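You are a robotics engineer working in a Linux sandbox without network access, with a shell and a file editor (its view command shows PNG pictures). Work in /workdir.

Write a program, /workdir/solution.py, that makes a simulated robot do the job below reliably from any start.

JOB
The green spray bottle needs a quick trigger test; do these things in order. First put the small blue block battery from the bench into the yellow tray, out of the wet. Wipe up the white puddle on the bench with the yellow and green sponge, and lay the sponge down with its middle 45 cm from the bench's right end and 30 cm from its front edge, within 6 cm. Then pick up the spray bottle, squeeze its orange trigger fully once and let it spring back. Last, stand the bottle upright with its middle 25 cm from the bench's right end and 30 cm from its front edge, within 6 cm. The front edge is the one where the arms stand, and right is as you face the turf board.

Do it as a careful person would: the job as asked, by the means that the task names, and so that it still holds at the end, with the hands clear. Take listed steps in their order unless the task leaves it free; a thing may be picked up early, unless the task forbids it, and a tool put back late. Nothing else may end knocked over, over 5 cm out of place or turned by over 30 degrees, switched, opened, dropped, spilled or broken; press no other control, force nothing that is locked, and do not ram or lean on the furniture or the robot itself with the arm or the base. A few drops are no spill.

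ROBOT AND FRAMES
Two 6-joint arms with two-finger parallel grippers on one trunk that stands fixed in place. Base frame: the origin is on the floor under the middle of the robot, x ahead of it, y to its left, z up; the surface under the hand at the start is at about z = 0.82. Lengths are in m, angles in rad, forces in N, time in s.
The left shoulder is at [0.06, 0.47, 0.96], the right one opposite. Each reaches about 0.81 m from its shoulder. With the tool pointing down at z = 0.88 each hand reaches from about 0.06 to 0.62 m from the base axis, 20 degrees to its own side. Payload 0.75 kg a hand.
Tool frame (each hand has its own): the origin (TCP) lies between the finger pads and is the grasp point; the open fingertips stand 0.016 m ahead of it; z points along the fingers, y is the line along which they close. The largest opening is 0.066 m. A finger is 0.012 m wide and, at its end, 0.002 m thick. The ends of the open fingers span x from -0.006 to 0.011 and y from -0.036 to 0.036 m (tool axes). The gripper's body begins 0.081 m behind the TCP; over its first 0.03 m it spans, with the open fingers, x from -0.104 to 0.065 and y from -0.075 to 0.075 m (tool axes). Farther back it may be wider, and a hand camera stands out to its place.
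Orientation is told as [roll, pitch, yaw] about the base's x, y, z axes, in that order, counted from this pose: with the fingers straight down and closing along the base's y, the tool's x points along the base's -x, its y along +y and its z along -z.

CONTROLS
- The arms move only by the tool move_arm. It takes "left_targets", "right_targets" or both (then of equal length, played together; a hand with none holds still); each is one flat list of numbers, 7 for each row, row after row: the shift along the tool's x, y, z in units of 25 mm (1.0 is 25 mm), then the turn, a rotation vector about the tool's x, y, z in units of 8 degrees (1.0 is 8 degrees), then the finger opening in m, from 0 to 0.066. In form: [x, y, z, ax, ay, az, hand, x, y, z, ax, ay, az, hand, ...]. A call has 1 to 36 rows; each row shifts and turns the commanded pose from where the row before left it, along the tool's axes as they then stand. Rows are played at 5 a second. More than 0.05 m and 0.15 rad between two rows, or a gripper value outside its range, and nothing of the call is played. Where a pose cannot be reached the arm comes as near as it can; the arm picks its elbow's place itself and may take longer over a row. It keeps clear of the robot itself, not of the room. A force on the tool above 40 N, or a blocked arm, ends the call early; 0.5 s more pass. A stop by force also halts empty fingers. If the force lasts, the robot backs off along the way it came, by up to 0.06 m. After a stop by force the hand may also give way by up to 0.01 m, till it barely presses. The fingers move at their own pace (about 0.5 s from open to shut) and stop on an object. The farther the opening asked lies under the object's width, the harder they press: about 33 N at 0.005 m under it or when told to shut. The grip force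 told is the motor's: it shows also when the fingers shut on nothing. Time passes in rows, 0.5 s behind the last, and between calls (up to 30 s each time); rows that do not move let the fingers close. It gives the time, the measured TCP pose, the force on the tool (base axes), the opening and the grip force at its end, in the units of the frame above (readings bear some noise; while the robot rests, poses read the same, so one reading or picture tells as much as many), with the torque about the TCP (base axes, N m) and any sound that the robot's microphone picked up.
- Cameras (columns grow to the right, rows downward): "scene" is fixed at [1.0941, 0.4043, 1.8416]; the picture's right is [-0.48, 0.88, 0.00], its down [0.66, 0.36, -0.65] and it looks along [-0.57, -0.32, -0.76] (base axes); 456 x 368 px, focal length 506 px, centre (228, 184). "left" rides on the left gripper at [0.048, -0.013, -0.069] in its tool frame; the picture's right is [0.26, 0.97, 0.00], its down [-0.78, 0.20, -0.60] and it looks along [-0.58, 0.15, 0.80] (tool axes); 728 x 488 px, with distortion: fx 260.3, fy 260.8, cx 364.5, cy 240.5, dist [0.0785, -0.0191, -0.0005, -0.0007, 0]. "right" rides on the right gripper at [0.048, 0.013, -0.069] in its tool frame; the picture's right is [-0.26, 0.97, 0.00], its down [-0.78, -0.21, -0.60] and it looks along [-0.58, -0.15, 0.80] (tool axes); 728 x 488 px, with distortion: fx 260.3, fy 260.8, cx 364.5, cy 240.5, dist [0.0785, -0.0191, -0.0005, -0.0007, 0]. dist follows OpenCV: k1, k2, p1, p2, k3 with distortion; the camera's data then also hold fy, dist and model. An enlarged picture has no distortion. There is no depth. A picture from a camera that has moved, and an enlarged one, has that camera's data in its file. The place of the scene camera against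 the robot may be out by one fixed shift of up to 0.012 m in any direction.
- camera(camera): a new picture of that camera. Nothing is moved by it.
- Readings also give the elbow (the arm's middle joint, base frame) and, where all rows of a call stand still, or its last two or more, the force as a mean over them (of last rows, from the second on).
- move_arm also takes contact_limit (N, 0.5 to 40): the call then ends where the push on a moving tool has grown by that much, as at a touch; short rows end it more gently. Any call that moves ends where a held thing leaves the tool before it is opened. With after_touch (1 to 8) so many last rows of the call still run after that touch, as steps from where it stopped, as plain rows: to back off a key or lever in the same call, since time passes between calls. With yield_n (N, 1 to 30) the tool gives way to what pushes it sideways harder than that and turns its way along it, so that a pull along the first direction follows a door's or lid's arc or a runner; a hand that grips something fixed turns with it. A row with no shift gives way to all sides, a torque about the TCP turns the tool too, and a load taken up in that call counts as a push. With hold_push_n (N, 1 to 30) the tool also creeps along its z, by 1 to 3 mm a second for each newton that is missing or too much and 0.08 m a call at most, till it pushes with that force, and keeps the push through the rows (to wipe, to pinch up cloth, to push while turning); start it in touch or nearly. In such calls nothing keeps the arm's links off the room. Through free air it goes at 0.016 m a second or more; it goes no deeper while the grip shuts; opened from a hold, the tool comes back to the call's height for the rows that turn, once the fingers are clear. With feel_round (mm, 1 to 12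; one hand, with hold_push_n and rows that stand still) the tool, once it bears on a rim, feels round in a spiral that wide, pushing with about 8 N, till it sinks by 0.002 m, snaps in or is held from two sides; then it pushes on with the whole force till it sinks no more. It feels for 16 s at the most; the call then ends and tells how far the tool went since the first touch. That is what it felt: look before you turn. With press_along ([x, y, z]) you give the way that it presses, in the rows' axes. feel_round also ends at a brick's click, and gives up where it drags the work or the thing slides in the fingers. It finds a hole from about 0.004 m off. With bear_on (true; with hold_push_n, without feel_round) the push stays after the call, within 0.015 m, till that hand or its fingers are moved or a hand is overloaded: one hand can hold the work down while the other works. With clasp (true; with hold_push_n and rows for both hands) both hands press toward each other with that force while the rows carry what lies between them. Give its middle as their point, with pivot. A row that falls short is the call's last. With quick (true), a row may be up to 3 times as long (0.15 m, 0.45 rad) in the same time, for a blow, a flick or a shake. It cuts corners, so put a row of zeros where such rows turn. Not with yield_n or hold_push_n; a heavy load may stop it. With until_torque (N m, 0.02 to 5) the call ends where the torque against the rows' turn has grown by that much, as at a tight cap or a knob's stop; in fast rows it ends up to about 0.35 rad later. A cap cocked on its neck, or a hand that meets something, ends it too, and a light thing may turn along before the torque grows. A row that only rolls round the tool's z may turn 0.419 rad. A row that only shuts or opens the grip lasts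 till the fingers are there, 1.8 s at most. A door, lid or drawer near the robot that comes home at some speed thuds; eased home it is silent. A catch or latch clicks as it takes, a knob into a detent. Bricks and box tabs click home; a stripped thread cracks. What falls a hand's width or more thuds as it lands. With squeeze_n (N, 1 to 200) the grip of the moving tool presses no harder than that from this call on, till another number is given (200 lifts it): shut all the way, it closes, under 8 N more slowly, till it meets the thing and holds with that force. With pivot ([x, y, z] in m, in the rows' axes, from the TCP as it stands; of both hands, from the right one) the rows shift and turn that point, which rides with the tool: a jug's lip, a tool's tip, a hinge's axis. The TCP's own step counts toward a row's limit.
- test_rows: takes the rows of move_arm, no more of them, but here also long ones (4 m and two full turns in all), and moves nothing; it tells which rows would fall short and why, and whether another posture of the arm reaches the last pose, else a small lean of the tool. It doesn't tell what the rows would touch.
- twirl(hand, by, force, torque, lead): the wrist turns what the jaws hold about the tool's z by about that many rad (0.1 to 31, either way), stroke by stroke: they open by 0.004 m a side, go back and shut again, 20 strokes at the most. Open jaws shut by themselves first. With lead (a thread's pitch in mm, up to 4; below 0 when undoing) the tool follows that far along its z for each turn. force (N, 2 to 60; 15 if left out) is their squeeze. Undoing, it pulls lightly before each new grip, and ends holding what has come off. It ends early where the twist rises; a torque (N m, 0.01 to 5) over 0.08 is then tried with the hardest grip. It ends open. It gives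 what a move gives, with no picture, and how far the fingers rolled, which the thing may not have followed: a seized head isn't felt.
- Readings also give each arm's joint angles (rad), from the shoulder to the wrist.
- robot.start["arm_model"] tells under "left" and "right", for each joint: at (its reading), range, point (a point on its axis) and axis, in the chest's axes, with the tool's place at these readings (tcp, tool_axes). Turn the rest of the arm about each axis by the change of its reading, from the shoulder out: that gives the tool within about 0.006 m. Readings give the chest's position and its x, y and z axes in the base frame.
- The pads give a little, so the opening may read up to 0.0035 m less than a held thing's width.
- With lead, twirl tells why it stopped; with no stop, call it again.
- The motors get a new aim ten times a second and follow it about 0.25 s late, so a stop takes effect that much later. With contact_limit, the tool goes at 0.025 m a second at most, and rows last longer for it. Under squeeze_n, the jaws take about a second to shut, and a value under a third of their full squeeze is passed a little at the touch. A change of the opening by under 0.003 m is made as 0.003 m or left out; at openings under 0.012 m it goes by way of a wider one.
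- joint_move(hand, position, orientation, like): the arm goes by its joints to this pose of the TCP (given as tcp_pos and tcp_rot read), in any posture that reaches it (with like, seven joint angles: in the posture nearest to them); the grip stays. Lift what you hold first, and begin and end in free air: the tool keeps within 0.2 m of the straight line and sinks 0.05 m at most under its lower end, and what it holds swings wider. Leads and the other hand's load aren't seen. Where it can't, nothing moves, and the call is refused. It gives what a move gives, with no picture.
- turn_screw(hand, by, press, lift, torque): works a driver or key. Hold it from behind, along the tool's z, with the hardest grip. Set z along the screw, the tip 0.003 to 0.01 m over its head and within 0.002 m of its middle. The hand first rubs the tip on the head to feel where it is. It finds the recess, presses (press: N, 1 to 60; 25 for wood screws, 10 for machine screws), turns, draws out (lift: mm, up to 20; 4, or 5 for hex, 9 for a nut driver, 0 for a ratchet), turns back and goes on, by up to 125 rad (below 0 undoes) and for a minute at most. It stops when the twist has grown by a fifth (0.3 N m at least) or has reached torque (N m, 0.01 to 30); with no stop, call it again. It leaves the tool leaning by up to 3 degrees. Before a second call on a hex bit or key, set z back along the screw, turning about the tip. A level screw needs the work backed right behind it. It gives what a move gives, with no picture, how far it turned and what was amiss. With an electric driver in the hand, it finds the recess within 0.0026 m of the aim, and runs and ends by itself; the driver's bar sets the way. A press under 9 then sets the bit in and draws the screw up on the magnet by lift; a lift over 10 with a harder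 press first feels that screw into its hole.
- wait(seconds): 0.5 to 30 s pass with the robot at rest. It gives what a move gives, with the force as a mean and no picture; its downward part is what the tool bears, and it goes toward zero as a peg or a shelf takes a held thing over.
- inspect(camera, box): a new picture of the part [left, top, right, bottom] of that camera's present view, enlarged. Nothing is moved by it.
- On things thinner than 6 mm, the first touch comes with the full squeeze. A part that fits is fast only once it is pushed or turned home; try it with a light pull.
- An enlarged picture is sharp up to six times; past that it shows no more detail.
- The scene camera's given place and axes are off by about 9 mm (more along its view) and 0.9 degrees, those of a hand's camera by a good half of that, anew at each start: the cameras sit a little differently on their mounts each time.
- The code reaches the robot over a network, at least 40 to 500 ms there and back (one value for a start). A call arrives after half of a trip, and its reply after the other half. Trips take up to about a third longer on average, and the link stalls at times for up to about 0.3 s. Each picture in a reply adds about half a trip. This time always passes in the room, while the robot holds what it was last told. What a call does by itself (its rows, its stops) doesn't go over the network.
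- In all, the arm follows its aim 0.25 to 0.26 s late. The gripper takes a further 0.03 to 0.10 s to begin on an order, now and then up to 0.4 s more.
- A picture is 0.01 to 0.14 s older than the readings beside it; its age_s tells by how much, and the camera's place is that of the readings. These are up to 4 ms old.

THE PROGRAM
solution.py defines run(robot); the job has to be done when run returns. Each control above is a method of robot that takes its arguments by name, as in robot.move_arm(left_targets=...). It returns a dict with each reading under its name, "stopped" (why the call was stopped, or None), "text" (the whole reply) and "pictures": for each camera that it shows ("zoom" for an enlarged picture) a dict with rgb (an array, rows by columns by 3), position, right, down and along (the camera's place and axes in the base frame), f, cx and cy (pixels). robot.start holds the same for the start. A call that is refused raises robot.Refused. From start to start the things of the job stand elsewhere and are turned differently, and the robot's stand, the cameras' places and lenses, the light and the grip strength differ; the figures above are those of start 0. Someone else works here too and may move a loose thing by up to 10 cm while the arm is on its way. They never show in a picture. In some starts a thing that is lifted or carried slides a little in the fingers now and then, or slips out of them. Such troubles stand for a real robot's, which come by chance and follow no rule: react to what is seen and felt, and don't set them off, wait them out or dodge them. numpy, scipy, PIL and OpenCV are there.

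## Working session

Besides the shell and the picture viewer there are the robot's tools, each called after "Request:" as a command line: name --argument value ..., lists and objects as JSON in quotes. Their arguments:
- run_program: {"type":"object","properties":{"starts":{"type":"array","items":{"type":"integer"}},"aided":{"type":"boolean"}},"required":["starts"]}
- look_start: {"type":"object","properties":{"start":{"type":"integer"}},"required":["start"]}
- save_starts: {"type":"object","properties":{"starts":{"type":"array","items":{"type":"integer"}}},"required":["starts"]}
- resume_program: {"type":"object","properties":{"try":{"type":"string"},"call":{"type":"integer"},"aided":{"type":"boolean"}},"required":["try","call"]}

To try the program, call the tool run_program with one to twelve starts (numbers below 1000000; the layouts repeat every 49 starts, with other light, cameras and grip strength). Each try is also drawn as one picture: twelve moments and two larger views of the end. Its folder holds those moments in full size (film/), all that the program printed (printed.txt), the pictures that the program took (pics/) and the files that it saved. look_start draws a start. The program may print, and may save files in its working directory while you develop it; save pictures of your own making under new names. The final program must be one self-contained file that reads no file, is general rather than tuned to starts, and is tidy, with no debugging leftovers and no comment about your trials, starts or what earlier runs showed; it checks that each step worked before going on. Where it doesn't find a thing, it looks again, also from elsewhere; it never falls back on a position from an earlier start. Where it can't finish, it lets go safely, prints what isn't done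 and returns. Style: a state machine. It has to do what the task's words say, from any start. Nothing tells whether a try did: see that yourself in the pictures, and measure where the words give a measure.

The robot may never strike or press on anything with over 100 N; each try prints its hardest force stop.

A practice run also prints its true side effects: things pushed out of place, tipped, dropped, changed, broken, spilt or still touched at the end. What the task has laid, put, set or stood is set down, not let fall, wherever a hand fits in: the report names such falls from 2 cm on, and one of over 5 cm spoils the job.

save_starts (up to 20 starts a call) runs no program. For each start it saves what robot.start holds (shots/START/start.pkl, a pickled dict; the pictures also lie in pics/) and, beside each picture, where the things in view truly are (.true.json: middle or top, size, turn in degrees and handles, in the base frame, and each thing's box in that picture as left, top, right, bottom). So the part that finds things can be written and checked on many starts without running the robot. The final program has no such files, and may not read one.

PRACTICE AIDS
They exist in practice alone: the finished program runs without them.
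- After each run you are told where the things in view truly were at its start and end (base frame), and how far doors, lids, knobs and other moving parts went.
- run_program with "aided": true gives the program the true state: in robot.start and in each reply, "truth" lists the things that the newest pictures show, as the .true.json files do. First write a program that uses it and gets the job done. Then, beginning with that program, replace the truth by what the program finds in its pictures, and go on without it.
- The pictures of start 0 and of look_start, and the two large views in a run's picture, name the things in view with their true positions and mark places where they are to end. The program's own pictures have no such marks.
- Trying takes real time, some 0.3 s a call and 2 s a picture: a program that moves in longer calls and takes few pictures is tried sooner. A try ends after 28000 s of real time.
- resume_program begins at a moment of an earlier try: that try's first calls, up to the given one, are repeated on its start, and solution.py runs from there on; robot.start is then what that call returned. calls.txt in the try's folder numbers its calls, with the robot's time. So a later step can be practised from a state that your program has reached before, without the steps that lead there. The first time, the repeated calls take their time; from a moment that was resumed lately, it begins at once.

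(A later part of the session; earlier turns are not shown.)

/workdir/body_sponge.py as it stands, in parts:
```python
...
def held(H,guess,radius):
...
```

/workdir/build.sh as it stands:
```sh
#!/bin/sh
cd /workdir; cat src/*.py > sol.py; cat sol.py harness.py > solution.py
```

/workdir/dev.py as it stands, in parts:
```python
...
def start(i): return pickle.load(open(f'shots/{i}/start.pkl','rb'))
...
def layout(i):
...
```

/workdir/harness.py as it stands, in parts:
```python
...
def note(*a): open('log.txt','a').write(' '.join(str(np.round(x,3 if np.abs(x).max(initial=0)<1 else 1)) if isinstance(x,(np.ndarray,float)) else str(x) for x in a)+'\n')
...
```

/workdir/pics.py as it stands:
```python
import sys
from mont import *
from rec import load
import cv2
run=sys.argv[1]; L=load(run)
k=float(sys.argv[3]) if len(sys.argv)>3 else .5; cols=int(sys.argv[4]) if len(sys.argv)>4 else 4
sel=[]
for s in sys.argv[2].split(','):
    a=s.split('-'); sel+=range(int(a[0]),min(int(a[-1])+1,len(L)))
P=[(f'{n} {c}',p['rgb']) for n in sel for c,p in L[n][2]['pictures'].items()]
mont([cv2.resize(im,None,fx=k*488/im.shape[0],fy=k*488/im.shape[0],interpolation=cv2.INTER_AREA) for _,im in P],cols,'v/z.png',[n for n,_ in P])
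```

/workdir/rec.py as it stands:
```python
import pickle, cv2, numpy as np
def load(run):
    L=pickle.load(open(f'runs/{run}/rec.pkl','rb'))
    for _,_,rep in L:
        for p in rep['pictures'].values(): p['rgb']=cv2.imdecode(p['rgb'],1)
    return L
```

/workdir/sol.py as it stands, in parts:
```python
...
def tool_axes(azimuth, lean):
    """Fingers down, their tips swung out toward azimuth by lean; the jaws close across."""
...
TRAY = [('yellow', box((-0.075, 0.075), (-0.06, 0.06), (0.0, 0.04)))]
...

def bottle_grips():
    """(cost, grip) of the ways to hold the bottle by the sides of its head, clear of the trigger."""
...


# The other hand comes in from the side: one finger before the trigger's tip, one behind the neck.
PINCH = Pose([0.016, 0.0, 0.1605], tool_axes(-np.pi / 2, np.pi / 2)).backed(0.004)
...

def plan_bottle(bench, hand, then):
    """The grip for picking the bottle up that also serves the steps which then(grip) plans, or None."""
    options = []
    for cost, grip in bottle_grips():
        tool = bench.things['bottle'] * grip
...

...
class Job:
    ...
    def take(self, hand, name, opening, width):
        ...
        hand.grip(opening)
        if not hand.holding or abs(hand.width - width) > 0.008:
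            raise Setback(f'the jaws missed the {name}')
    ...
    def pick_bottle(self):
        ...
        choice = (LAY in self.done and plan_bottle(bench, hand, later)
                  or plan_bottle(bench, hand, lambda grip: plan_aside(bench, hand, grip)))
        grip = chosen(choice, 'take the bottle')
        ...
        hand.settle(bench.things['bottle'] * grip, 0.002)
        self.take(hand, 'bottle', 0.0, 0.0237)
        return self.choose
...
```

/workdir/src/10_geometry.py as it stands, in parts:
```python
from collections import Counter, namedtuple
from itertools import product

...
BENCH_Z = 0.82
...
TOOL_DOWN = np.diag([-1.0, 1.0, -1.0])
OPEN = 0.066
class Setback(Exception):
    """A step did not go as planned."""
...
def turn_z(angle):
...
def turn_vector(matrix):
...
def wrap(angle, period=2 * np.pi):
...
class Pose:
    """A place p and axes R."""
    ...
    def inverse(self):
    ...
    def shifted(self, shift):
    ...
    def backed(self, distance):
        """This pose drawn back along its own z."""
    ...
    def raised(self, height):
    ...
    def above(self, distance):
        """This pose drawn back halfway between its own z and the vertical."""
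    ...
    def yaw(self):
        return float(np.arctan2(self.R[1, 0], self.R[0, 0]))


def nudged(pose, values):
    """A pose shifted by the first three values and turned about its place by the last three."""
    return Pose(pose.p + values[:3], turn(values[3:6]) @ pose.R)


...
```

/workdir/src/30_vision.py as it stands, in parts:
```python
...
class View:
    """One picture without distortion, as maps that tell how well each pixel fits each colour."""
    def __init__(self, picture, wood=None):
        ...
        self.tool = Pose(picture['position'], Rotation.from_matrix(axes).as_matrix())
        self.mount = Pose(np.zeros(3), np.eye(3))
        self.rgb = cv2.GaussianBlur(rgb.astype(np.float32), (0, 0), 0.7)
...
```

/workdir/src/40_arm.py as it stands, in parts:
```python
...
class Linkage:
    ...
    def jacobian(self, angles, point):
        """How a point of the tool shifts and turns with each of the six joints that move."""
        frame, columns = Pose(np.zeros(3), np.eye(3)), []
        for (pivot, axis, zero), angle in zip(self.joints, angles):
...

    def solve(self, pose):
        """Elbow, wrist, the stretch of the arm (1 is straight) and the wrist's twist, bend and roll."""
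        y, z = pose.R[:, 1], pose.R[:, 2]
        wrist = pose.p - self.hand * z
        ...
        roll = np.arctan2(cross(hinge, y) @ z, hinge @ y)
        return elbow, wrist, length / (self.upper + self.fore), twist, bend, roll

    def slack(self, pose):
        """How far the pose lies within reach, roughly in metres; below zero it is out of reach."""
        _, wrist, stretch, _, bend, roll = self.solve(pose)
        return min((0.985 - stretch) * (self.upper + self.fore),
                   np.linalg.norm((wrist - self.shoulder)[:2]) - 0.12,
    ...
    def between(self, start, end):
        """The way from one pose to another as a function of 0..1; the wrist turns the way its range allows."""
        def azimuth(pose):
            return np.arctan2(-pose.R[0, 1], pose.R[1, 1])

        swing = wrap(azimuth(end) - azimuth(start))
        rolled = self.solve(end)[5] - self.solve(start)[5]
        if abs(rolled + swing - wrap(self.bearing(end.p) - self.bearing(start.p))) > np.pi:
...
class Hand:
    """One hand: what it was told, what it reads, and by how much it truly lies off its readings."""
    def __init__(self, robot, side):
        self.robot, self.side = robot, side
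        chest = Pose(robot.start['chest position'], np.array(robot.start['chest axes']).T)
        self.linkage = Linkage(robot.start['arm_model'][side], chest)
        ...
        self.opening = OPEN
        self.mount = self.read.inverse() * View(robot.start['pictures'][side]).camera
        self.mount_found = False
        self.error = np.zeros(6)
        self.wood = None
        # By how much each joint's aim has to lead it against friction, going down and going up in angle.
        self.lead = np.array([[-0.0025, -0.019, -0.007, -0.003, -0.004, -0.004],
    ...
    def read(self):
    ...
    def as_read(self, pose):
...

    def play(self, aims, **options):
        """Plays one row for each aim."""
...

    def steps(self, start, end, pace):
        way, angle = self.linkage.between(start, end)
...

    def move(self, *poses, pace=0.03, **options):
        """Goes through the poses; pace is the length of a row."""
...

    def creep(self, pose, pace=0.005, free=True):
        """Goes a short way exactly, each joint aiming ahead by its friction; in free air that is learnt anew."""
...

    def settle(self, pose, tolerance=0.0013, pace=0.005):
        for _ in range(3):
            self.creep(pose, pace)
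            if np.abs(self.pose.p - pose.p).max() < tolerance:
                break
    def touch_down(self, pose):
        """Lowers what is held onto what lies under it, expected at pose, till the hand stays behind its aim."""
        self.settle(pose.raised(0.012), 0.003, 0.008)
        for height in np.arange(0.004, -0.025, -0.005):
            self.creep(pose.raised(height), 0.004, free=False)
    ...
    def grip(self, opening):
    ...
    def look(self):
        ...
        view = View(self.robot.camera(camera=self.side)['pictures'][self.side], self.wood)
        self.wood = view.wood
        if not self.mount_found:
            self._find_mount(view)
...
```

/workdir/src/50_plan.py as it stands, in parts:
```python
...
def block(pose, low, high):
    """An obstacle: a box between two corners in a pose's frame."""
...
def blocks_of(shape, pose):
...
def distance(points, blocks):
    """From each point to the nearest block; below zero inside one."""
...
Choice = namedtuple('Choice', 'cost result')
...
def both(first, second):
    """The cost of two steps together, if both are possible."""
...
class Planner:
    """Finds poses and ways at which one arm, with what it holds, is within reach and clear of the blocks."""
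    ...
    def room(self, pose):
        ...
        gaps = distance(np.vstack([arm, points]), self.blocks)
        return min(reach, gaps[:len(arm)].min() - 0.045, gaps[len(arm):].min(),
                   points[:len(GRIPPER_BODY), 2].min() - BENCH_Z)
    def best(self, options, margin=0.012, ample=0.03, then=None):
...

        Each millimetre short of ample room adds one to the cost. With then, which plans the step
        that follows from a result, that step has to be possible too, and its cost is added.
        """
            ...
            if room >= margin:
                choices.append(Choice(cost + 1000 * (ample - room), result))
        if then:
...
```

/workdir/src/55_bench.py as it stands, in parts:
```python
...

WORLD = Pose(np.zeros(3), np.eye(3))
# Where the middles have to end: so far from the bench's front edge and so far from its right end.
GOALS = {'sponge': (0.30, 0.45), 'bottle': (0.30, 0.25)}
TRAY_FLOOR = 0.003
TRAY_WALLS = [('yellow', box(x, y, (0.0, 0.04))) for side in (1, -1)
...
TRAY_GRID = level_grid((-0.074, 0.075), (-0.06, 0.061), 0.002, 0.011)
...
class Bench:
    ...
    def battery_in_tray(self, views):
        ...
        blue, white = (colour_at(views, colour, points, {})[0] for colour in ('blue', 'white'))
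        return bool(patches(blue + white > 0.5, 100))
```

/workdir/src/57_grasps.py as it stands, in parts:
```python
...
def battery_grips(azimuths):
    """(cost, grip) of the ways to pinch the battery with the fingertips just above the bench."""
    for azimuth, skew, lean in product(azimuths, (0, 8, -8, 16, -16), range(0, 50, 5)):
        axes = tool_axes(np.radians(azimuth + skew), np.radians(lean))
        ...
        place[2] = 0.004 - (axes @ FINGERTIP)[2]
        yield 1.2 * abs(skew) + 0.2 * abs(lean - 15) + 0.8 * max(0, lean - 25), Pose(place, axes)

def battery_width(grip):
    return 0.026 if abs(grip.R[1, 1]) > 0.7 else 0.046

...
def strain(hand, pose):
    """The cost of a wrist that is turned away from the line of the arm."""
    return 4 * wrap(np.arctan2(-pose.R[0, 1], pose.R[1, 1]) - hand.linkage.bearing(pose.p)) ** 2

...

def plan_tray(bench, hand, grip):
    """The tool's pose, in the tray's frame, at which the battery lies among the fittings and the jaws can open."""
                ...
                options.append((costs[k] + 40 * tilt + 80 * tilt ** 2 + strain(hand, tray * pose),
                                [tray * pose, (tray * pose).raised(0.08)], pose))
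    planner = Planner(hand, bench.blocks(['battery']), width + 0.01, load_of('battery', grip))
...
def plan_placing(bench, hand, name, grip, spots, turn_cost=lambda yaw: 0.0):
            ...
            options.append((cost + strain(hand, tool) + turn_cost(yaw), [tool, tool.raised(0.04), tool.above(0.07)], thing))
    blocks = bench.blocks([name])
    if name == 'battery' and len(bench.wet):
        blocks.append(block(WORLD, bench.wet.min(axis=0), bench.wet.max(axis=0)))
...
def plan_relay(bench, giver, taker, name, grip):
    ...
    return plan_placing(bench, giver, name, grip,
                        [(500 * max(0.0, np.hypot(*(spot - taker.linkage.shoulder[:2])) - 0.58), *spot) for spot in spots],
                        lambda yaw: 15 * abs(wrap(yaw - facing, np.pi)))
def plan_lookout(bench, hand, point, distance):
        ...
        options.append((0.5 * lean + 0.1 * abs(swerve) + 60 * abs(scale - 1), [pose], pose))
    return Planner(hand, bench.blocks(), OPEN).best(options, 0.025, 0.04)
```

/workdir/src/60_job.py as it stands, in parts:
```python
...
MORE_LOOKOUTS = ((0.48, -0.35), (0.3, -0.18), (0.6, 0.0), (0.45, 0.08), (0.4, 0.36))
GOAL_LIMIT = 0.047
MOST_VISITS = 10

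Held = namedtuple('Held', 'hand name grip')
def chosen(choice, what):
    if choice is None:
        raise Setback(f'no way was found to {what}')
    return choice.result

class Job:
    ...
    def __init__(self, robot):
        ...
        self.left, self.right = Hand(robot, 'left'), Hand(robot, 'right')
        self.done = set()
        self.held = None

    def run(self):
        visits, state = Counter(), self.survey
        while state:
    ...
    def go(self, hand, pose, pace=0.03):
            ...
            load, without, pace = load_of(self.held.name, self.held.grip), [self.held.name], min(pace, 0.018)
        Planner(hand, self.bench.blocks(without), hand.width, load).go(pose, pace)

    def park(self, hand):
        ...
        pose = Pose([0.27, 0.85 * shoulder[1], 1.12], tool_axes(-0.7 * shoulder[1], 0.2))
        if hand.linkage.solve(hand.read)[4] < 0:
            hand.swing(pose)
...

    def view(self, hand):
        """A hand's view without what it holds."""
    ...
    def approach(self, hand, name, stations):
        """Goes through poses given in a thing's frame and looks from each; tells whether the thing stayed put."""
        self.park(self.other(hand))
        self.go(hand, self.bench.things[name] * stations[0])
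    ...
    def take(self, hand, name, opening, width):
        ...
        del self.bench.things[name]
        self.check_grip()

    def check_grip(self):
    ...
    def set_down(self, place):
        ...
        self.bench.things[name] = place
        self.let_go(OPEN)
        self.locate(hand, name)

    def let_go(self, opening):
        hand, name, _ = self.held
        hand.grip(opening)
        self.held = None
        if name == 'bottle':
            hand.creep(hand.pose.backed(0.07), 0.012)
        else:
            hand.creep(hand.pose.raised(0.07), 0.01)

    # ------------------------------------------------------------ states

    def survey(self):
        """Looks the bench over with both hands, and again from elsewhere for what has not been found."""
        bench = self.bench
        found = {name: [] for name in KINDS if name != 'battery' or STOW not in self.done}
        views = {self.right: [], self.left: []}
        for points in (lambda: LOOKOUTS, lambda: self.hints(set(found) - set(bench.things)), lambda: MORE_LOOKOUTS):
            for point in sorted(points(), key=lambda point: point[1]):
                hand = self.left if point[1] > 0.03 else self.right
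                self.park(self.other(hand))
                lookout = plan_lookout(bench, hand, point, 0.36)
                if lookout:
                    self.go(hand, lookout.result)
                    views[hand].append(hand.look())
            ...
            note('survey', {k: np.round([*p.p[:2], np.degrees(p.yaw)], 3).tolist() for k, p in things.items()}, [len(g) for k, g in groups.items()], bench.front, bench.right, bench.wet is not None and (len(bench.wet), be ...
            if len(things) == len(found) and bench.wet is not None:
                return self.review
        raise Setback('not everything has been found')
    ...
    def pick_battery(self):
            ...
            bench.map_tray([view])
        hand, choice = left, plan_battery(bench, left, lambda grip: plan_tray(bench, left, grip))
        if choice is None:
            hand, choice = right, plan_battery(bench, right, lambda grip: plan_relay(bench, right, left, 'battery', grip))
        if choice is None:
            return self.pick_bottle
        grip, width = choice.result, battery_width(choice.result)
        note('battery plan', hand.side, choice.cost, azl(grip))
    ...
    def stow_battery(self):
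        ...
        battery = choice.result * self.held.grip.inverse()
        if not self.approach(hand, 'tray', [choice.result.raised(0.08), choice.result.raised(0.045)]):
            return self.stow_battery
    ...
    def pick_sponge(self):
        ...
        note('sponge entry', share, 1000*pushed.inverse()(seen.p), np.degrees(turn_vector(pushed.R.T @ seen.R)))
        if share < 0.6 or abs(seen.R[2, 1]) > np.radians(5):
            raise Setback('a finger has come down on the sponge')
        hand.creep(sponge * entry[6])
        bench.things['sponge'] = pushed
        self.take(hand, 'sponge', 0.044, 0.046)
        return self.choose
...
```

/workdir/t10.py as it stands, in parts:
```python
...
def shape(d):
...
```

View /workdir/v/z.png

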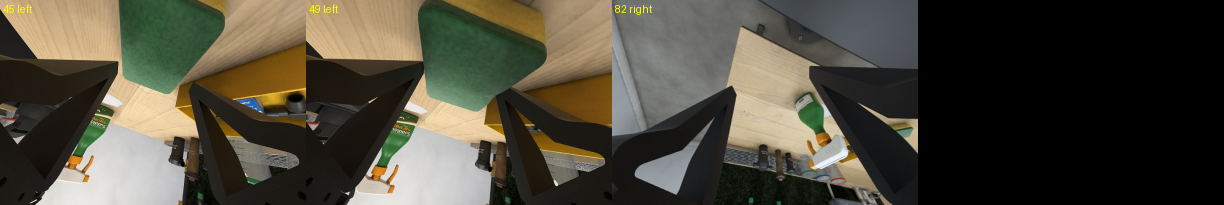

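```bash
cd /workdir; awk '/^tray plan/{c++} c>=2' runs/016_start1/log.txt | head -24 | cut -c1-190; python3 pics.py 016_start1 24,26,57-70 .42 4
```

```text
tray plan 10.3 [-0.011 -0.003  0.025] az-164 ln20
  #56 87.9 l 12  [0.534, 0.3304, 0.9229] F [-14.9, 4.6, 0.3] w 0.025 32.8 
  #57 camera {'camera': 'left'}
SETBACK stow_battery the tray is not in sight
  #58 92.2 l 17  [0.5367, 0.3343, 0.8693] F [3.0, -1.6, 5.1] w 0.025 33.1 
  #59 camera {'camera': 'left'}
in hand battery 0.934 [ 0.9 -0.   2.9] [-0.1  2.1  0.5]
  #60 93.8 l 4  [0.536, 0.3311, 0.8599] F [-10.0, 3.4, 5.6] w 0.025 32.8 
  #61 95.0 l 3  [0.5366, 0.331, 0.8598] F [-16.9, 2.9, 5.8] w 0.025 33.1 
  #62 96.2 l 3  [0.5367, 0.3311, 0.8596] F [-2.0, -0.3, 10.6] w 0.025 33.2 
  #63 97.8 l 5  [0.5372, 0.3294, 0.851] F [-7.6, 0.3, 11.7] w 0.025 32.7 
  #64 99.4 l 5  [0.5377, 0.3294, 0.8508] F [2.1, -2.0, 20.2] w 0.025 33.3 
  #65 100.8 l 3  [0.5357, 0.3315, 0.8408] F [-1.6, -0.6, 11.8] w 0.065 0.0 
  #66 103.4 l 10  [0.5409, 0.3312, 0.9166] F [0.1, -0.4, -8.2] w 0.066 0.2 
  #67 camera {'camera': 'left'}
locate battery [0.545 0.323] moved [10.  -6.6] 0.237 score 3.3 err [-0.3 -1.5 -5.5] [-1.1 -3.5  0.8]
  #68 106.7 l 12  [0.2719, 0.3997, 1.1191] F [2.2, 0.4, -8.0] w 0.066 0.2 
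  #69 108.3 r 5  [0.2379, -0.3371, 1.1059] F [-7.5, -6.0, -11.5] w 0.066 0.0 
  #70 camera {'camera': 'right'}
  #71 111.1 r 9  [0.4177, -0.1687, 1.0918] F [-14.1, -13.3, -11.8] w 0.066 0.0 
  #72 camera {'camera': 'right'}
  #73 113.7 r 8  [0.3448, -0.0765, 1.0734] F [-14.3, -21.8, -13.8] w 0.066 0.0 
  #74 camera {'camera': 'right'}
  #75 117.0 r 12  [0.2717, -0.4004, 1.1189] F [9.3, 4.5, 6.0] w 0.066 0.0 
```

View /workdir/v/z.png

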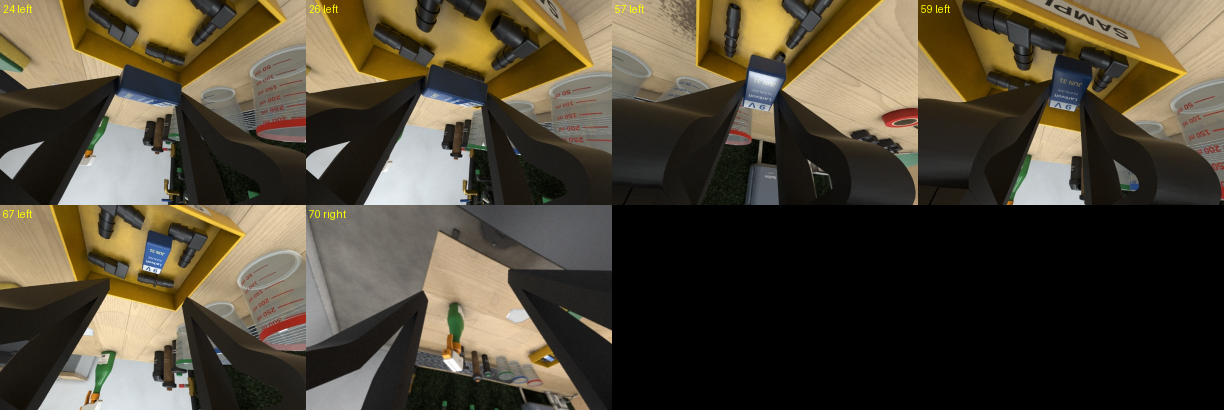

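```bash
cd /workdir; cp -r src old/src_016; python3 - <<'E'
def sub(p,old,new):
    s=open(p).read(); assert s.count(old)==1,(p,old,s.count(old)); open(p,'w').write(s.replace(old,new))
def between(p,a,b,new):
    s=open(p).read(); i=s.index(a); j=s.index(b,i); open(p,'w').write(s[:i]+new+s[j:])
A='src/40_arm.py'
sub(A,"""    def solve(self, pose):
        \"\"\"Elbow, wrist, the stretch of the arm (1 is straight) and the wrist's twist, bend and roll.\"\"\"
""","""    def stretch(self, pose):
        \"\"\"How straight the arm is, from 0 to 1.\"\"\"
        return float(np.linalg.norm(pose.backed(self.hand).p - self.shoulder) / (self.upper + self.fore))

    def solve(self, pose):
        \"\"\"Elbow, wrist, and the wrist's twist, bend and roll.\"\"\"
""")
sub(A,"return elbow, wrist, length / (self.upper + self.fore), twist, bend, roll","return elbow, wrist, twist, bend, roll")
sub(A,"""        _, wrist, stretch, _, bend, roll = self.solve(pose)
        return min((0.985 - stretch) * (self.upper + self.fore),""","""        _, wrist, _, bend, roll = self.solve(pose)
        return min((0.965 - self.stretch(pose)) * (self.upper + self.fore),""")
sub(A,"self.solve(end)[5] - self.solve(start)[5]","self.solve(end)[4] - self.solve(start)[4]")
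sub(A,"""        def azimuth(pose):
            return np.arctan2(-pose.R[0, 1], pose.R[1, 1])

        swing = wrap(azimuth(end) - azimuth(start))""","""        swing = wrap(end.azimuth - start.azimuth)""")
sub('src/10_geometry.py',"""        return float(np.arctan2(self.R[1, 0], self.R[0, 0]))
""","""        return float(np.arctan2(self.R[1, 0], self.R[0, 0]))

    @property
    def azimuth(self):
        \"\"\"The turn about the vertical, told from where the y axis points.\"\"\"
        return float(np.arctan2(-self.R[0, 1], self.R[1, 1]))
""")
sub(A,"""        self.robot, self.side = robot, side
""","""        self.robot, self.side, self.twin = robot, side, None
""")
sub(A,"""        self.mount = self.read.inverse() * View(robot.start['pictures'][side]).camera
        self.mount_found = False
        self.error = np.zeros(6)
        self.wood = None
""","""        view = View(robot.start['pictures'][side])
        self.mount, self.mount_found, self.wood = self.read.inverse() * view.camera, False, view.wood
        self.error = np.zeros(6)
        self.aim_known = True
""")
between(A,"    def play(self","    def steps(self",'''    def blocks(self):
        """This gripper and its forearm as obstacles for the other arm."""
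        elbow, wrist = self.linkage.solve(self.read)[:2]
        return [block(self.pose, (-0.1, -0.075, -self.linkage.hand), (0.065, 0.075, -0.075))] + [
            block(WORLD, point - 0.04, point + 0.04) for point in np.linspace(wrist, elbow, 4)]

    def play(self, aims):
        """Plays one row for each aim, and goes on after a stop that was a false alarm."""
        alarms = 0
        while aims:
            batch, rows = aims[:36], []
            for last, aim in zip([self.aim] + batch, batch):
                step = last.inverse() * aim
                rows += [*(step.p / 0.025), *(turn_vector(step.R) / np.radians(8)), self.opening]
            reply = self.robot.move_arm(**{self.side + '_targets': [float(x) for x in rows]})
            stopped, played = self._arrived(reply, batch[-1]), len(batch)
            if stopped:
                alarms += 1
                if alarms > 8 or not self._false_alarm(stopped):
                    raise Setback(f'the {self.side} arm {stopped}')
                nearest = np.argmin([np.linalg.norm(aim.p - self.aim.p) for aim in batch])
                played = min(nearest + 2, len(batch))
            aims = (self.steps(self.aim, aims[played - 1], 0.02) if stopped else []) + aims[played:]

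    def _arrived(self, reply, aim):
        """Takes over a reply; gives why the arm was stopped, if it was."""
        self.reply = self.twin.reply = reply
        self.aim = aim
        for hand in (self, self.twin):
            if reply['stopped'] or f'{hand.side} hand out of reach' in reply['text']:
                hand.aim, hand.aim_known = hand.read, False
        return reply['stopped']

    def _false_alarm(self, stopped):
        """Near its full stretch the arm's own friction reads as a large force, and foam may seem to slip."""
        return self.holding if 'left the tool' in stopped else 'force' in stopped and self.linkage.stretch(self.read) > 0.935

''')
between(A,"    def move(self","    def creep(self",'''    def move(self, *poses, pace=0.03):
        """Goes through the poses; pace is the length of a row."""
        aims = [self.aim]
        for pose in poses:
            aims += self.steps(aims[-1], self.as_read(pose), pace)
        self.play(aims[1:])

    def swing(self, pose):
        """Goes to a pose by the joints, which lets the wrist pass through its straight position."""
        wanted = self.as_read(pose)
        like = list(self.reply[self.side + '_joint angles'][:4]) + list(self.linkage.solve(wanted)[2:])
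        reply = self.robot.joint_move(
            hand=self.side, position=wanted.p.tolist(), like=[float(angle) for angle in like],
            orientation=Rotation.from_matrix(wanted.R @ TOOL_DOWN).as_euler('xyz').tolist())
        self.aim_known = True
        if self._arrived(reply, wanted):
            raise Setback(f"the {self.side} arm {reply['stopped']}")

''')
sub(A,"        self.wood = view.wood\n        if not","        if not")
sub(A,"    def creep(self, pose, pace=0.005, free=True):","    def creep(self, pose, pace=0.005, free=True):")
sub(A,"""    def settle(self, pose, tolerance=0.0013, pace=0.005):
        for _ in range(3):
            self.creep(pose, pace)
""","""    def settle(self, pose, tolerance=0.0013, pace=0.005, free=True):
        for _ in range(3):
            self.creep(pose, pace, free)
""")
sub(A,"self.settle(pose.raised(0.012), 0.003, 0.008)","self.settle(pose.raised(0.014), 0.003, 0.008, free=False)")
sub(A,"np.arange(0.004, -0.025, -0.005)","np.arange(0.005, -0.025, -0.005)")

P='src/50_plan.py'
sub(P,"""        Each millimetre short of ample room adds one to the cost. With then, which plans the step
        that follows from a result, that step has to be possible too, and its cost is added.""",
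"""        Each millimetre short of ample room adds one to the cost, and a stretched arm adds to it. With then,
        which plans the step that follows from a result, that step has to be possible too, and its cost is added.""")
sub(P,"""                choices.append(Choice(cost + 1000 * (ample - room), result))""",
"""                stretch = max(0.9, *map(self.hand.linkage.stretch, poses))
                choices.append(Choice(cost + 1000 * (ample - room) + 15000 * (stretch - 0.9) ** 2, result))""")
sub(P,"gaps[:len(arm)].min() - 0.045","gaps[:len(arm)].min() - 0.052")
sub('src/55_bench.py',"WORLD = Pose(np.zeros(3), np.eye(3))\n","")
sub('src/10_geometry.py',"def nudged(","WORLD = Pose(np.zeros(3), np.eye(3))\n\n\ndef nudged(")
sub('src/30_vision.py',"self.mount = Pose(np.zeros(3), np.eye(3))","self.mount = WORLD")
sub(A,"frame, columns = Pose(np.zeros(3), np.eye(3)), []","frame, columns = WORLD, []")

G='src/57_grasps.py'
sub(G,"product(azimuths, (0, 8, -8, 16, -16), range(0, 50, 5))","product(azimuths, range(-24, 25, 8), range(0, 55, 5))")
sub(G,"yield 1.2 * abs(skew) + 0.2 * abs(lean - 15) + 0.8 * max(0, lean - 25), Pose(place, axes)","yield 0.6 * abs(skew) + 0.04 * skew ** 2 + 0.2 * abs(lean - 15) + 0.8 * max(0, lean - 25), Pose(place, axes)")
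sub(G,"    return 0.026 if abs(grip.R[1, 1]) > 0.7 else 0.046","    \"\"\"How far the jaws stay apart in a grip.\"\"\"\n    skew = abs(wrap(grip.azimuth, np.pi / 2))\n    return (0.0255 if abs(grip.R[1, 1]) > 0.7 else 0.0455) / np.cos(skew) + 0.008 * skew")
sub(G,"wrap(np.arctan2(-pose.R[0, 1], pose.R[1, 1]) - hand","wrap(pose.azimuth - hand")
sub(G,"[tray * pose, (tray * pose).raised(0.08)], pose))","[tray * station for station in [pose] + tray_stations(pose)], pose))")
sub(G,"def plan_tray(","""def tray_stations(pose):
    \"\"\"The way in to a pose in the tray; from the first two poses the camera sees the tray past the battery.\"\"\"
    return [pose.backed(0.13), pose.above(0.085), pose.raised(0.045)]


def plan_tray(""")
sub(G,"    blocks = bench.blocks([name])\n    if name == 'battery' and len(bench.wet):","    blocks = bench.blocks([name]) + blocks_of(TRAY, bench.things['tray'])\n    if name == 'battery':")
sub(G,"shoulder[:2])) - 0.58)","shoulder[:2])) - 0.6)")
sub(G,"return Planner(hand, bench.blocks(), OPEN).best(options, 0.025, 0.04)","return Planner(hand, bench.blocks() + hand.twin.blocks(), OPEN).best(options, 0.025, 0.04)")

J='src/60_job.py'
sub(J,"""        self.done = set()
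""","""        self.left.twin, self.right.twin = self.right, self.left
        self.done = set()
""")
sub(J,"visits, state = Counter(), self.survey","visits, state = Counter(), self.rise")
sub(J,"Planner(hand, self.bench.blocks(without), hand.width, load).go(pose, pace)","Planner(hand, self.bench.blocks(without) + hand.twin.blocks(), hand.width, load).go(pose, pace)")
between(J,"        if hand.linkage.solve(hand.read)[4] < 0:","    def view(self",'''        bent_up = hand.linkage.solve(hand.read)[3] < 0
        if not bent_up and np.linalg.norm(hand.pose.p - pose.p) > 0.05:
            self.go(hand, pose)
        if bent_up or not hand.aim_known:
            hand.swing(pose)

    def withdraw(self, hand):
        """Opens a hand, draws it back from whatever it is at, and parks it."""
        if hand.opening < OPEN:
            hand.grip(OPEN)
        pose = hand.pose
        if abs(pose.R[2, 2]) < 0.35:
            hand.creep(pose.backed(0.05), 0.01)
            hand.move(pose.backed(0.14))
        elif pose.p[2] < 1.06:
            ways = (pose.above(0.05), pose.raised(0.05), pose.backed(0.05))
            hand.creep(max(ways, key=lambda way: min(0.0, hand.linkage.slack(way))), 0.01)
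        self.park(hand)

''')
s=open(J).read().replace('self.other(hand)','hand.twin'); open(J,'w').write(s)
sub(J,"""        self.let_go(OPEN)
        self.locate(hand, name)

    def let_go(self, opening):
        hand, name, _ = self.held
        hand.grip(opening)
        self.held = None
        if name == 'bottle':
            hand.creep(hand.pose.backed(0.07), 0.012)
        else:
            hand.creep(hand.pose.raised(0.07), 0.01)
""","""        self.let_go(OPEN)
        self.locate(hand, name)

    def let_go(self, opening):
        \"\"\"Opens the jaws and draws the hand off the thing.\"\"\"
        (hand, name, _), pose = self.held, self.held.hand.pose
        hand.grip(opening)
        if name == 'sponge':
            self.leave_sponge(hand, pose)
        self.held = None
        hand.creep(pose.backed(0.07) if name == 'bottle' else pose.raised(0.07), 0.012)

    def leave_sponge(self, hand, pose):
        \"\"\"The sponge can stick between the open jaws: they shut over it to feel whether it has come along.\"\"\"
        for shift in (0.0, 0.002, -0.002, 0.0):
            hand.creep(pose.raised(0.034).shifted(shift * pose.R[:, 1]))
            hand.grip(SPONGE_GRIP)
            stuck = hand.holding
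            note('leave sponge', stuck, hand.width)
            if stuck:
                hand.creep(pose, free=False)
            hand.grip(OPEN)
            if not stuck:
                return
        raise Setback('the sponge sticks between the fingers')
""")
sub(J,"GOAL_LIMIT = 0.047\n","GOAL_LIMIT = 0.047\nSPONGE_GRIP = 0.044\n")
sub(J,"self.take(hand, 'sponge', 0.044, 0.046)","self.take(hand, 'sponge', SPONGE_GRIP, SPONGE_GRIP + 0.002)")
sub(J,"""    def survey(self):
""","""    def rise(self):
        \"\"\"Takes both hands straight up, over everything that stands on the bench.\"\"\"
        for hand in (self.left, self.right):
            hand.creep(hand.pose.raised(max(0.0, 1.11 - hand.pose.p[2])), 0.012)
        return self.survey

    def survey(self):
""")
sub(J,"""            if len(things) == len(found) and bench.wet is not None:
""","""            if 'battery' in found and 'tray' in things and bench.battery_in_tray(views[self.right] + views[self.left]):
                self.done.add(STOW)
                del found['battery']
                things.pop('battery', None)
            if len(things) == len(found) and bench.wet is not None:
""")
between(J,"        hand, choice = left, plan_battery","        if choice is None:\n            return self.pick_bottle\n        grip, width","""        hand, choice = left, plan_battery(bench, left, lambda grip: plan_tray(bench, left, grip))
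        if choice is None or choice.cost > RELAY_COST:
            relay = plan_battery(bench, right, lambda grip: plan_relay(bench, right, left, 'battery', grip))
            if relay and (choice is None or relay.cost + RELAY_COST < choice.cost):
                hand, choice = right, relay
""")
sub(J,"MOST_VISITS = 10\n","RELAY_COST = 100\nMOST_VISITS = 10\n")
between(J,"        if not self.approach(hand, 'tray'","        self.check_grip()\n        hand.touch_down(bench.things['tray']","""        far, near, over = tray_stations(choice.result)
        if not self.approach(hand, 'tray', [far]):
            return self.stow_battery
        hand.creep(bench.things['tray'] * near, 0.01)
        with suppress(Setback):
            if not self.locate(hand, 'tray'):
                return self.stow_battery
        hand.creep(bench.things['tray'] * over, 0.01)
""")
sub('src/10_geometry.py',"from itertools","from contextlib import suppress\nfrom itertools")
sub(J,"""        if share < 0.6 or abs(seen.R[2, 1]) > np.radians(5):
""","""        if share < 0.55 or abs(seen.R[2, 1]) > np.radians(5):
            self.leave_sponge(hand, hand.pose)
""")
sub('src/55_bench.py',"return bool(patches(blue + white > 0.5, 100))","return any((blue[patch] > 0.5).sum() > 15 for patch in patches(blue + white > 0.5, 100))")
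E
./build.sh; cat > t16.py <<'E'
from dev import *
from multiprocessing import Pool
PUD=pickle.load(open('puddles.pkl','rb'))
class Fake:
    def __init__(s,i): s.start=start(i)
def azl(g): return f"az{np.degrees(g.azimuth):.0f}/{np.degrees(np.arccos(-g.R[2,2])):.0f}"
def setup(i):
    P,f,r=layout(i); b=Bench(); b.things=P
    if f is None: f,r={17:(.24,-.45),18:(.19,-.45),24:(.24,-.45),36:(.19,-.4),40:(.24,-.35)}[i]
    b.front,b.right=f,r
    b.wet=PUD[0][2]-PUD[0][2].mean(0)+[f+.14,r+.40,BENCH_Z]
    R=Fake(i); L,R=Hand(R,'left'),Hand(R,'right'); L.twin,R.twin=R,L
    return b,L,R
def tray_room(b,i):
    T=truth(i); g=b.things['tray'](TRAY_GRID); bl=[]
    for n,t in T.items():
        if n.startswith('barbed'):
            s=np.array(t['size'])/2; bl.append(block(Pose(t['centre'],turn_z(np.radians(t['yaw']))),-s*[1,.7,1],s*[1,.7,1]))
    taken=distance(g.reshape(-1,3),bl).reshape(g.shape[:2])<0 if bl else np.zeros(g.shape[:2],bool)
    b.tray_room=.002*cv2.distanceTransform((~taken).astype('u1'),cv2.DIST_L2,5)
def story(b,L,R):
    o=[]; T=b.things
    def aside():
        c=plan_bottle(b,R,lambda g:plan_aside(b,R,g))
        if not c: o.append('ASIDE-NONE'); return False
        o.append(f'aside {c.cost:.0f} {azl(c.result)} s{R.linkage.stretch(T["bottle"]*c.result):.2f}'); T['bottle']=plan_aside(b,R,c.result).result; return True
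    for k in range(4):
        h,c=L,plan_battery(b,L,lambda g:plan_tray(b,L,g))
        if c is None or c.cost>RELAY_COST:
            r=plan_battery(b,R,lambda g:plan_relay(b,R,L,'battery',g))
            if r and (c is None or r.cost+RELAY_COST<c.cost): h,c=R,r
        if c is None:
            if not aside(): break
            continue
        o.append(f'bat{h.side[0].upper()} {c.cost:.0f} {azl(c.result)} s{h.linkage.stretch(T["battery"]*c.result):.2f}')
        if h is L: break
        T['battery']=plan_relay(b,R,L,'battery',c.result).result; o.append(str(T['battery'].p[:2].round(2)))
    else: o.append('BAT-FAIL')
    del T['battery']
    def later(g):
        l=plan_goal(b,L,'sponge',g); return l and both(l,plan_strokes(b,L,g))
    for k in range(2):
        c=plan_sponge(b,L,later)
        if c or not aside(): break
    if c:
        g=c.result[-1]; w=plan_strokes(b,L,g); l=plan_goal(b,L,'sponge',g); T['sponge']=l.result
        o.append(f'| sp {c.cost:.0f} {azl(g)} w{w.cost:.0f} s{max(L.linkage.stretch(p*g) for p in w.result):.2f} l{l.cost:.0f}')
    else: o.append('| SP-NONE')
    def serves(g):
        s=plan_goal(b,R,'bottle',g); return s and both(s,plan_squeeze(b,R,L,g))
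    for k in range(3):
        c=plan_bottle(b,R,serves)
        if c or not aside(): break
    o.append(f'| bot {c.cost:.0f} {azl(c.result)} s{R.linkage.stretch(T["bottle"]*c.result):.2f}' if c else '| BOT-NONE')
    return ' '.join(o)
def one(i):
    b,L,R=setup(i); tray_room(b,i); t0=time.process_time()
    return f'{i:2d} '+story(b,L,R)+f' {time.process_time()-t0:.0f}s'
if __name__=='__main__':
    with Pool(2) as p:
        for l in p.imap(one,[int(a) for a in sys.argv[1:]] or [i for i in ids() if i<49 or i==79]): print(l,flush=True)
E
time python3 t16.py
```

```text
 0 batL 155 az-8/45 s0.94 | sp 30 az180/30 w19 s0.87 l0 | bot 8 az-0/30 s0.83 4s
 1 batL 68 az-156/20 s0.86 | sp 9 az180/30 w0 s0.82 l0 | bot 149 az180/20 s0.77 2s
 2 batL 89 az-0/30 s0.86 | sp 3 az180/30 w0 s0.82 l0 | bot 91 az-0/20 s0.81 2s
 3 batL 109 az90/35 s0.92 | sp 2 az180/30 w0 s0.69 l0 | bot 28 az-0/40 s0.63 1s
 4 batL 75 az180/25 s0.90 | sp 15 az180/40 w0 s0.83 l0 | bot 2 az-0/30 s0.59 3s
 5 batL 157 az-16/45 s0.93 | sp 9 az-0/30 w0 s0.77 l0 | bot 101 az180/20 s0.80 2s
 6 batL 130 az-0/45 s0.93 | sp 10 az180/30 w3 s0.85 l0 | bot 151 az180/20 s0.83 2s
 7 batL 184 az180/50 s0.95 | sp 14 az180/40 w0 s0.81 l1 aside 50 az-0/0 s0.85 | bot 12 az-0/40 s0.63 3s
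 8 batL 57 az-90/0 s0.82 | sp 3 az180/30 w0 s0.77 l0 | bot 6 az-0/30 s0.61 1s
 9 batL 52 az90/15 s0.84 | sp 9 az180/30 w0 s0.75 l0 aside 46 az-0/10 s0.84 | bot 3 az-0/40 s0.56 2s
10 batR 46 az180/40 s0.92 [0.34 0.12] batL 54 az90/25 s0.67 | sp 2 az180/30 w0 s0.82 l0 | bot 150 az180/20 s0.74 9s
11 batL 59 az8/30 s0.92 | sp 18 az180/30 w16 s0.88 l0 | bot 150 az180/20 s0.78 4s
12 batL 160 az-164/45 s0.89 | sp 20 az180/30 w9 s0.71 l0 | bot 3 az-0/30 s0.77 4s
13 aside 12 az-0/30 s0.81 batR 58 az-98/40 s0.90 [0.46 0.03] batL 59 az180/20 s0.87 | sp 42 az180/40 w0 s0.90 l28 | bot 0 az-0/30 s0.59 4s
14 batR 166 az66/50 s0.95 [0.46 0.03] batL 70 az-0/20 s0.87 | sp 42 az-0/40 w0 s0.90 l28 | bot 22 az-0/30 s0.79 3s
15 batL 45 az180/30 s0.81 | sp 5 az-0/30 w0 s0.82 l0 | bot 49 az-0/40 s0.89 4s
16 batL 37 az180/25 s0.90 | sp 7 az180/30 w0 s0.82 l0 | bot 6 az-0/30 s0.67 3s
17 batR 58 az-82/25 s0.90 [0.46 0.  ] batL 64 az180/20 s0.91 | sp 15 az180/40 w0 s0.83 l0 | bot 113 az180/20 s0.75 6s
18 batL 144 az-24/40 s0.92 | sp 25 az-0/30 w20 s0.85 l0 | bot 0 az-0/30 s0.61 5s
19 batL 95 az-8/40 s0.89 | sp 11 az-0/30 w0 s0.82 l0 | bot 11 az-0/30 s0.76 1s
20 batR 67 az172/40 s0.90 [0.34 0.03] batL 17 az-0/25 s0.81 | sp 61 az-0/40 w0 s0.90 l28 | bot 25 az-0/30 s0.76 8s
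21 batL 87 az180/30 s0.90 | sp 5 az180/30 w0 s0.80 l3 | bot 43 az-0/40 s0.80 2s
22 batL 72 az-0/30 s0.91 | sp 15 az-0/40 w0 s0.83 l0 | bot 58 az-0/20 s0.77 3s
23 batL 111 az-8/40 s0.93 | sp 12 az180/35 w4 s0.77 l0 aside 58 az-0/10 s0.87 | bot 3 az-0/40 s0.56 3s
24 batR 32 az-90/25 s0.89 [0.34 0.06] batL 86 az180/20 s0.73 | sp 15 az180/40 w0 s0.83 l0 | bot 6 az-0/30 s0.77 4s
25 batL 120 az-172/35 s0.90 | sp 6 az180/25 w0 s0.81 l3 | bot 7 az-0/30 s0.76 1s
26 batL 50 az172/40 s0.91 | sp 12 az180/25 w0 s0.78 l8 aside 64 az180/10 s0.81 | bot 3 az-0/40 s0.61 2s
27 batL 184 az-156/40 s0.95 | sp 8 az-0/30 w0 s0.82 l1 | bot 36 az-0/30 s0.85 1s
28 batL 42 az-0/35 s0.92 | sp 3 az180/30 w0 s0.77 l0 | bot 99 az180/20 s0.79 2s
29 batL 107 az-90/45 s0.94 | sp 26 az180/30 w19 s0.82 l0 | bot 150 az180/20 s0.86 4s
31 batL 190 az16/50 s0.94 | sp 20 az180/40 w0 s0.83 l0 | bot 28 az-0/30 s0.81 3s
32 batL 140 az-98/40 s0.93 | sp 7 az180/30 w0 s0.82 l0 | bot 151 az180/20 s0.80 2s
33 batL 98 az180/35 s0.92 | sp 13 az180/40 w0 s0.83 l0 | bot 0 az-0/30 s0.57 2s
34 batL 152 az8/45 s0.92 | sp 22 az180/30 w4 s0.81 l3 ASIDE-NONE | BOT-NONE 4s
35 batR 110 az98/50 s0.89 [0.51 0.06] batL 63 az-0/30 s0.84 | sp 77 az180/35 w0 s0.90 l61 | bot 12 az-0/40 s0.76 4s
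36 batL 61 az-90/30 s0.88 | sp 6 az180/30 w0 s0.77 l0 | bot 10 az-0/30 s0.70 1s
37 batR 188 az66/50 s0.96 [0.46 0.03] batL 60 az-0/20 s0.87 | sp 48 az180/40 w0 s0.90 l28 | bot 0 az-0/30 s0.50 4s
38 batL 31 az-0/40 s0.92 | sp 3 az180/30 w0 s0.82 l0 | bot 150 az180/20 s0.65 1s
39 batL 185 az-24/45 s0.94 | sp 78 az180/25 w0 s0.89 l74 aside 84 az180/20 s0.84 | bot 38 az-0/40 s0.86 3s
40 batL 53 az-90/35 s0.91 | sp 10 az180/30 w0 s0.75 l0 | bot 11 az-0/40 s0.80 1s
41 batL 70 az16/40 s0.93 | sp 19 az180/40 w4 s0.85 l1 | bot 16 az-0/40 s0.80 3s
42 batL 177 az-106/45 s0.94 | sp 36 az180/30 w8 s0.84 l16 | bot 87 az180/10 s0.83 5s
43 batL 109 az8/40 s0.91 | sp 8 az180/30 w0 s0.82 l0 | bot 18 az-0/30 s0.76 2s
44 batL 73 az-90/25 s0.89 | sp 13 az180/30 w0 s0.77 l0 | bot 16 az-0/30 s0.74 2s
45 batL 28 az-172/30 s0.91 | sp 22 az180/30 w18 s0.82 l0 | bot 150 az180/20 s0.83 5s
46 batL 83 az180/30 s0.87 | sp 18 az180/30 w15 s0.76 l0 aside 64 az-0/10 s0.88 | bot 3 az-0/40 s0.56 5s
47 batL 168 az180/40 s0.95 | sp 19 az180/40 w0 s0.81 l5 ASIDE-NONE | BOT-NONE 1s
48 batL 70 az-90/30 s0.86 | sp 6 az180/25 w3 s0.79 l0 aside 86 az180/30 s0.85 | bot 12 az-0/40 s0.80 2s
79 batL 68 az180/20 s0.91 | sp 14 az180/40 w0 s0.83 l0 | bot 0 az-0/30 s0.57 3s
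real	1m17.794s
user	2m33.033s
sys	0m0.652s
```

```bash
cd /workdir; cat > ed.py <<'E'
def sub(p,old,new):
    s=open(p).read(); assert s.count(old)==1,(p,old,s.count(old)); open(p,'w').write(s.replace(old,new))
def between(p,a,b,new):
    s=open(p).read(); i=s.index(a); j=s.index(b,i); open(p,'w').write(s[:i]+new+s[j:])
GEO,SHP,VIS,ARM,PLN,BEN,GRA,JOB=['src/'+n+'.py' for n in('10_geometry','20_shapes','30_vision','40_arm','50_plan','55_bench','57_grasps','60_job')]
E
python3 - <<'E'
from ed import *
between(GRA,"def bottle_grips():","# The other hand comes",'''def bottle_grips(skews):
    """(cost, grip) of the ways to hold the bottle by the sides of its head, clear of the trigger."""
    for azimuth, skew, lean in product((0, 180), skews, range(-30, 50, 10)):
        grip = Pose([0.0, 0.0, 0.207], tool_axes(np.radians(azimuth + skew), np.radians(lean))).backed(0.008)
        yield 0.1 * azimuth + 3 * abs(skew) + 0.3 * abs(lean - 30 * np.cos(np.radians(azimuth))), grip


''')
sub(GRA,"def plan_bottle(bench, hand, then):","def plan_bottle(bench, hand, then, skews=(0,)):")
sub(GRA,"in bottle_grips():","in bottle_grips(skews):")
sub(JOB,"plan_bottle(bench, hand, lambda grip: plan_aside(bench, hand, grip)))","plan_bottle(bench, hand, lambda grip: plan_aside(bench, hand, grip), range(-24, 25, 8)))")
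sub(JOB,"abs(hand.width - width) > 0.008","abs(hand.width - width) > 0.009")
sub(JOB,"self.take(hand, 'bottle', 0.0, 0.0237)","self.take(hand, 'bottle', 0.0, 0.027)")
sub('t16.py',"lambda g:plan_aside(b,R,g))","lambda g:plan_aside(b,R,g),range(-24,25,8))")
E
./build.sh; python3 t16.py 34 47 39 48
```

```text
34 batL 152 az8/45 s0.92 | sp 22 az180/30 w4 s0.81 l3 aside 176 az156/40 s0.92 | bot 46 az-0/40 s0.83 4s
47 batL 168 az180/40 s0.95 | sp 19 az180/40 w0 s0.81 l5 aside 55 az-8/40 s0.89 | bot 12 az-0/40 s0.63 2s
39 batL 185 az-24/45 s0.94 | sp 78 az180/25 w0 s0.89 l74 aside 84 az180/20 s0.84 | bot 38 az-0/40 s0.86 3s
48 batL 70 az-90/30 s0.86 | sp 6 az180/25 w3 s0.79 l0 aside 86 az180/30 s0.85 | bot 12 az-0/40 s0.80 2s
```

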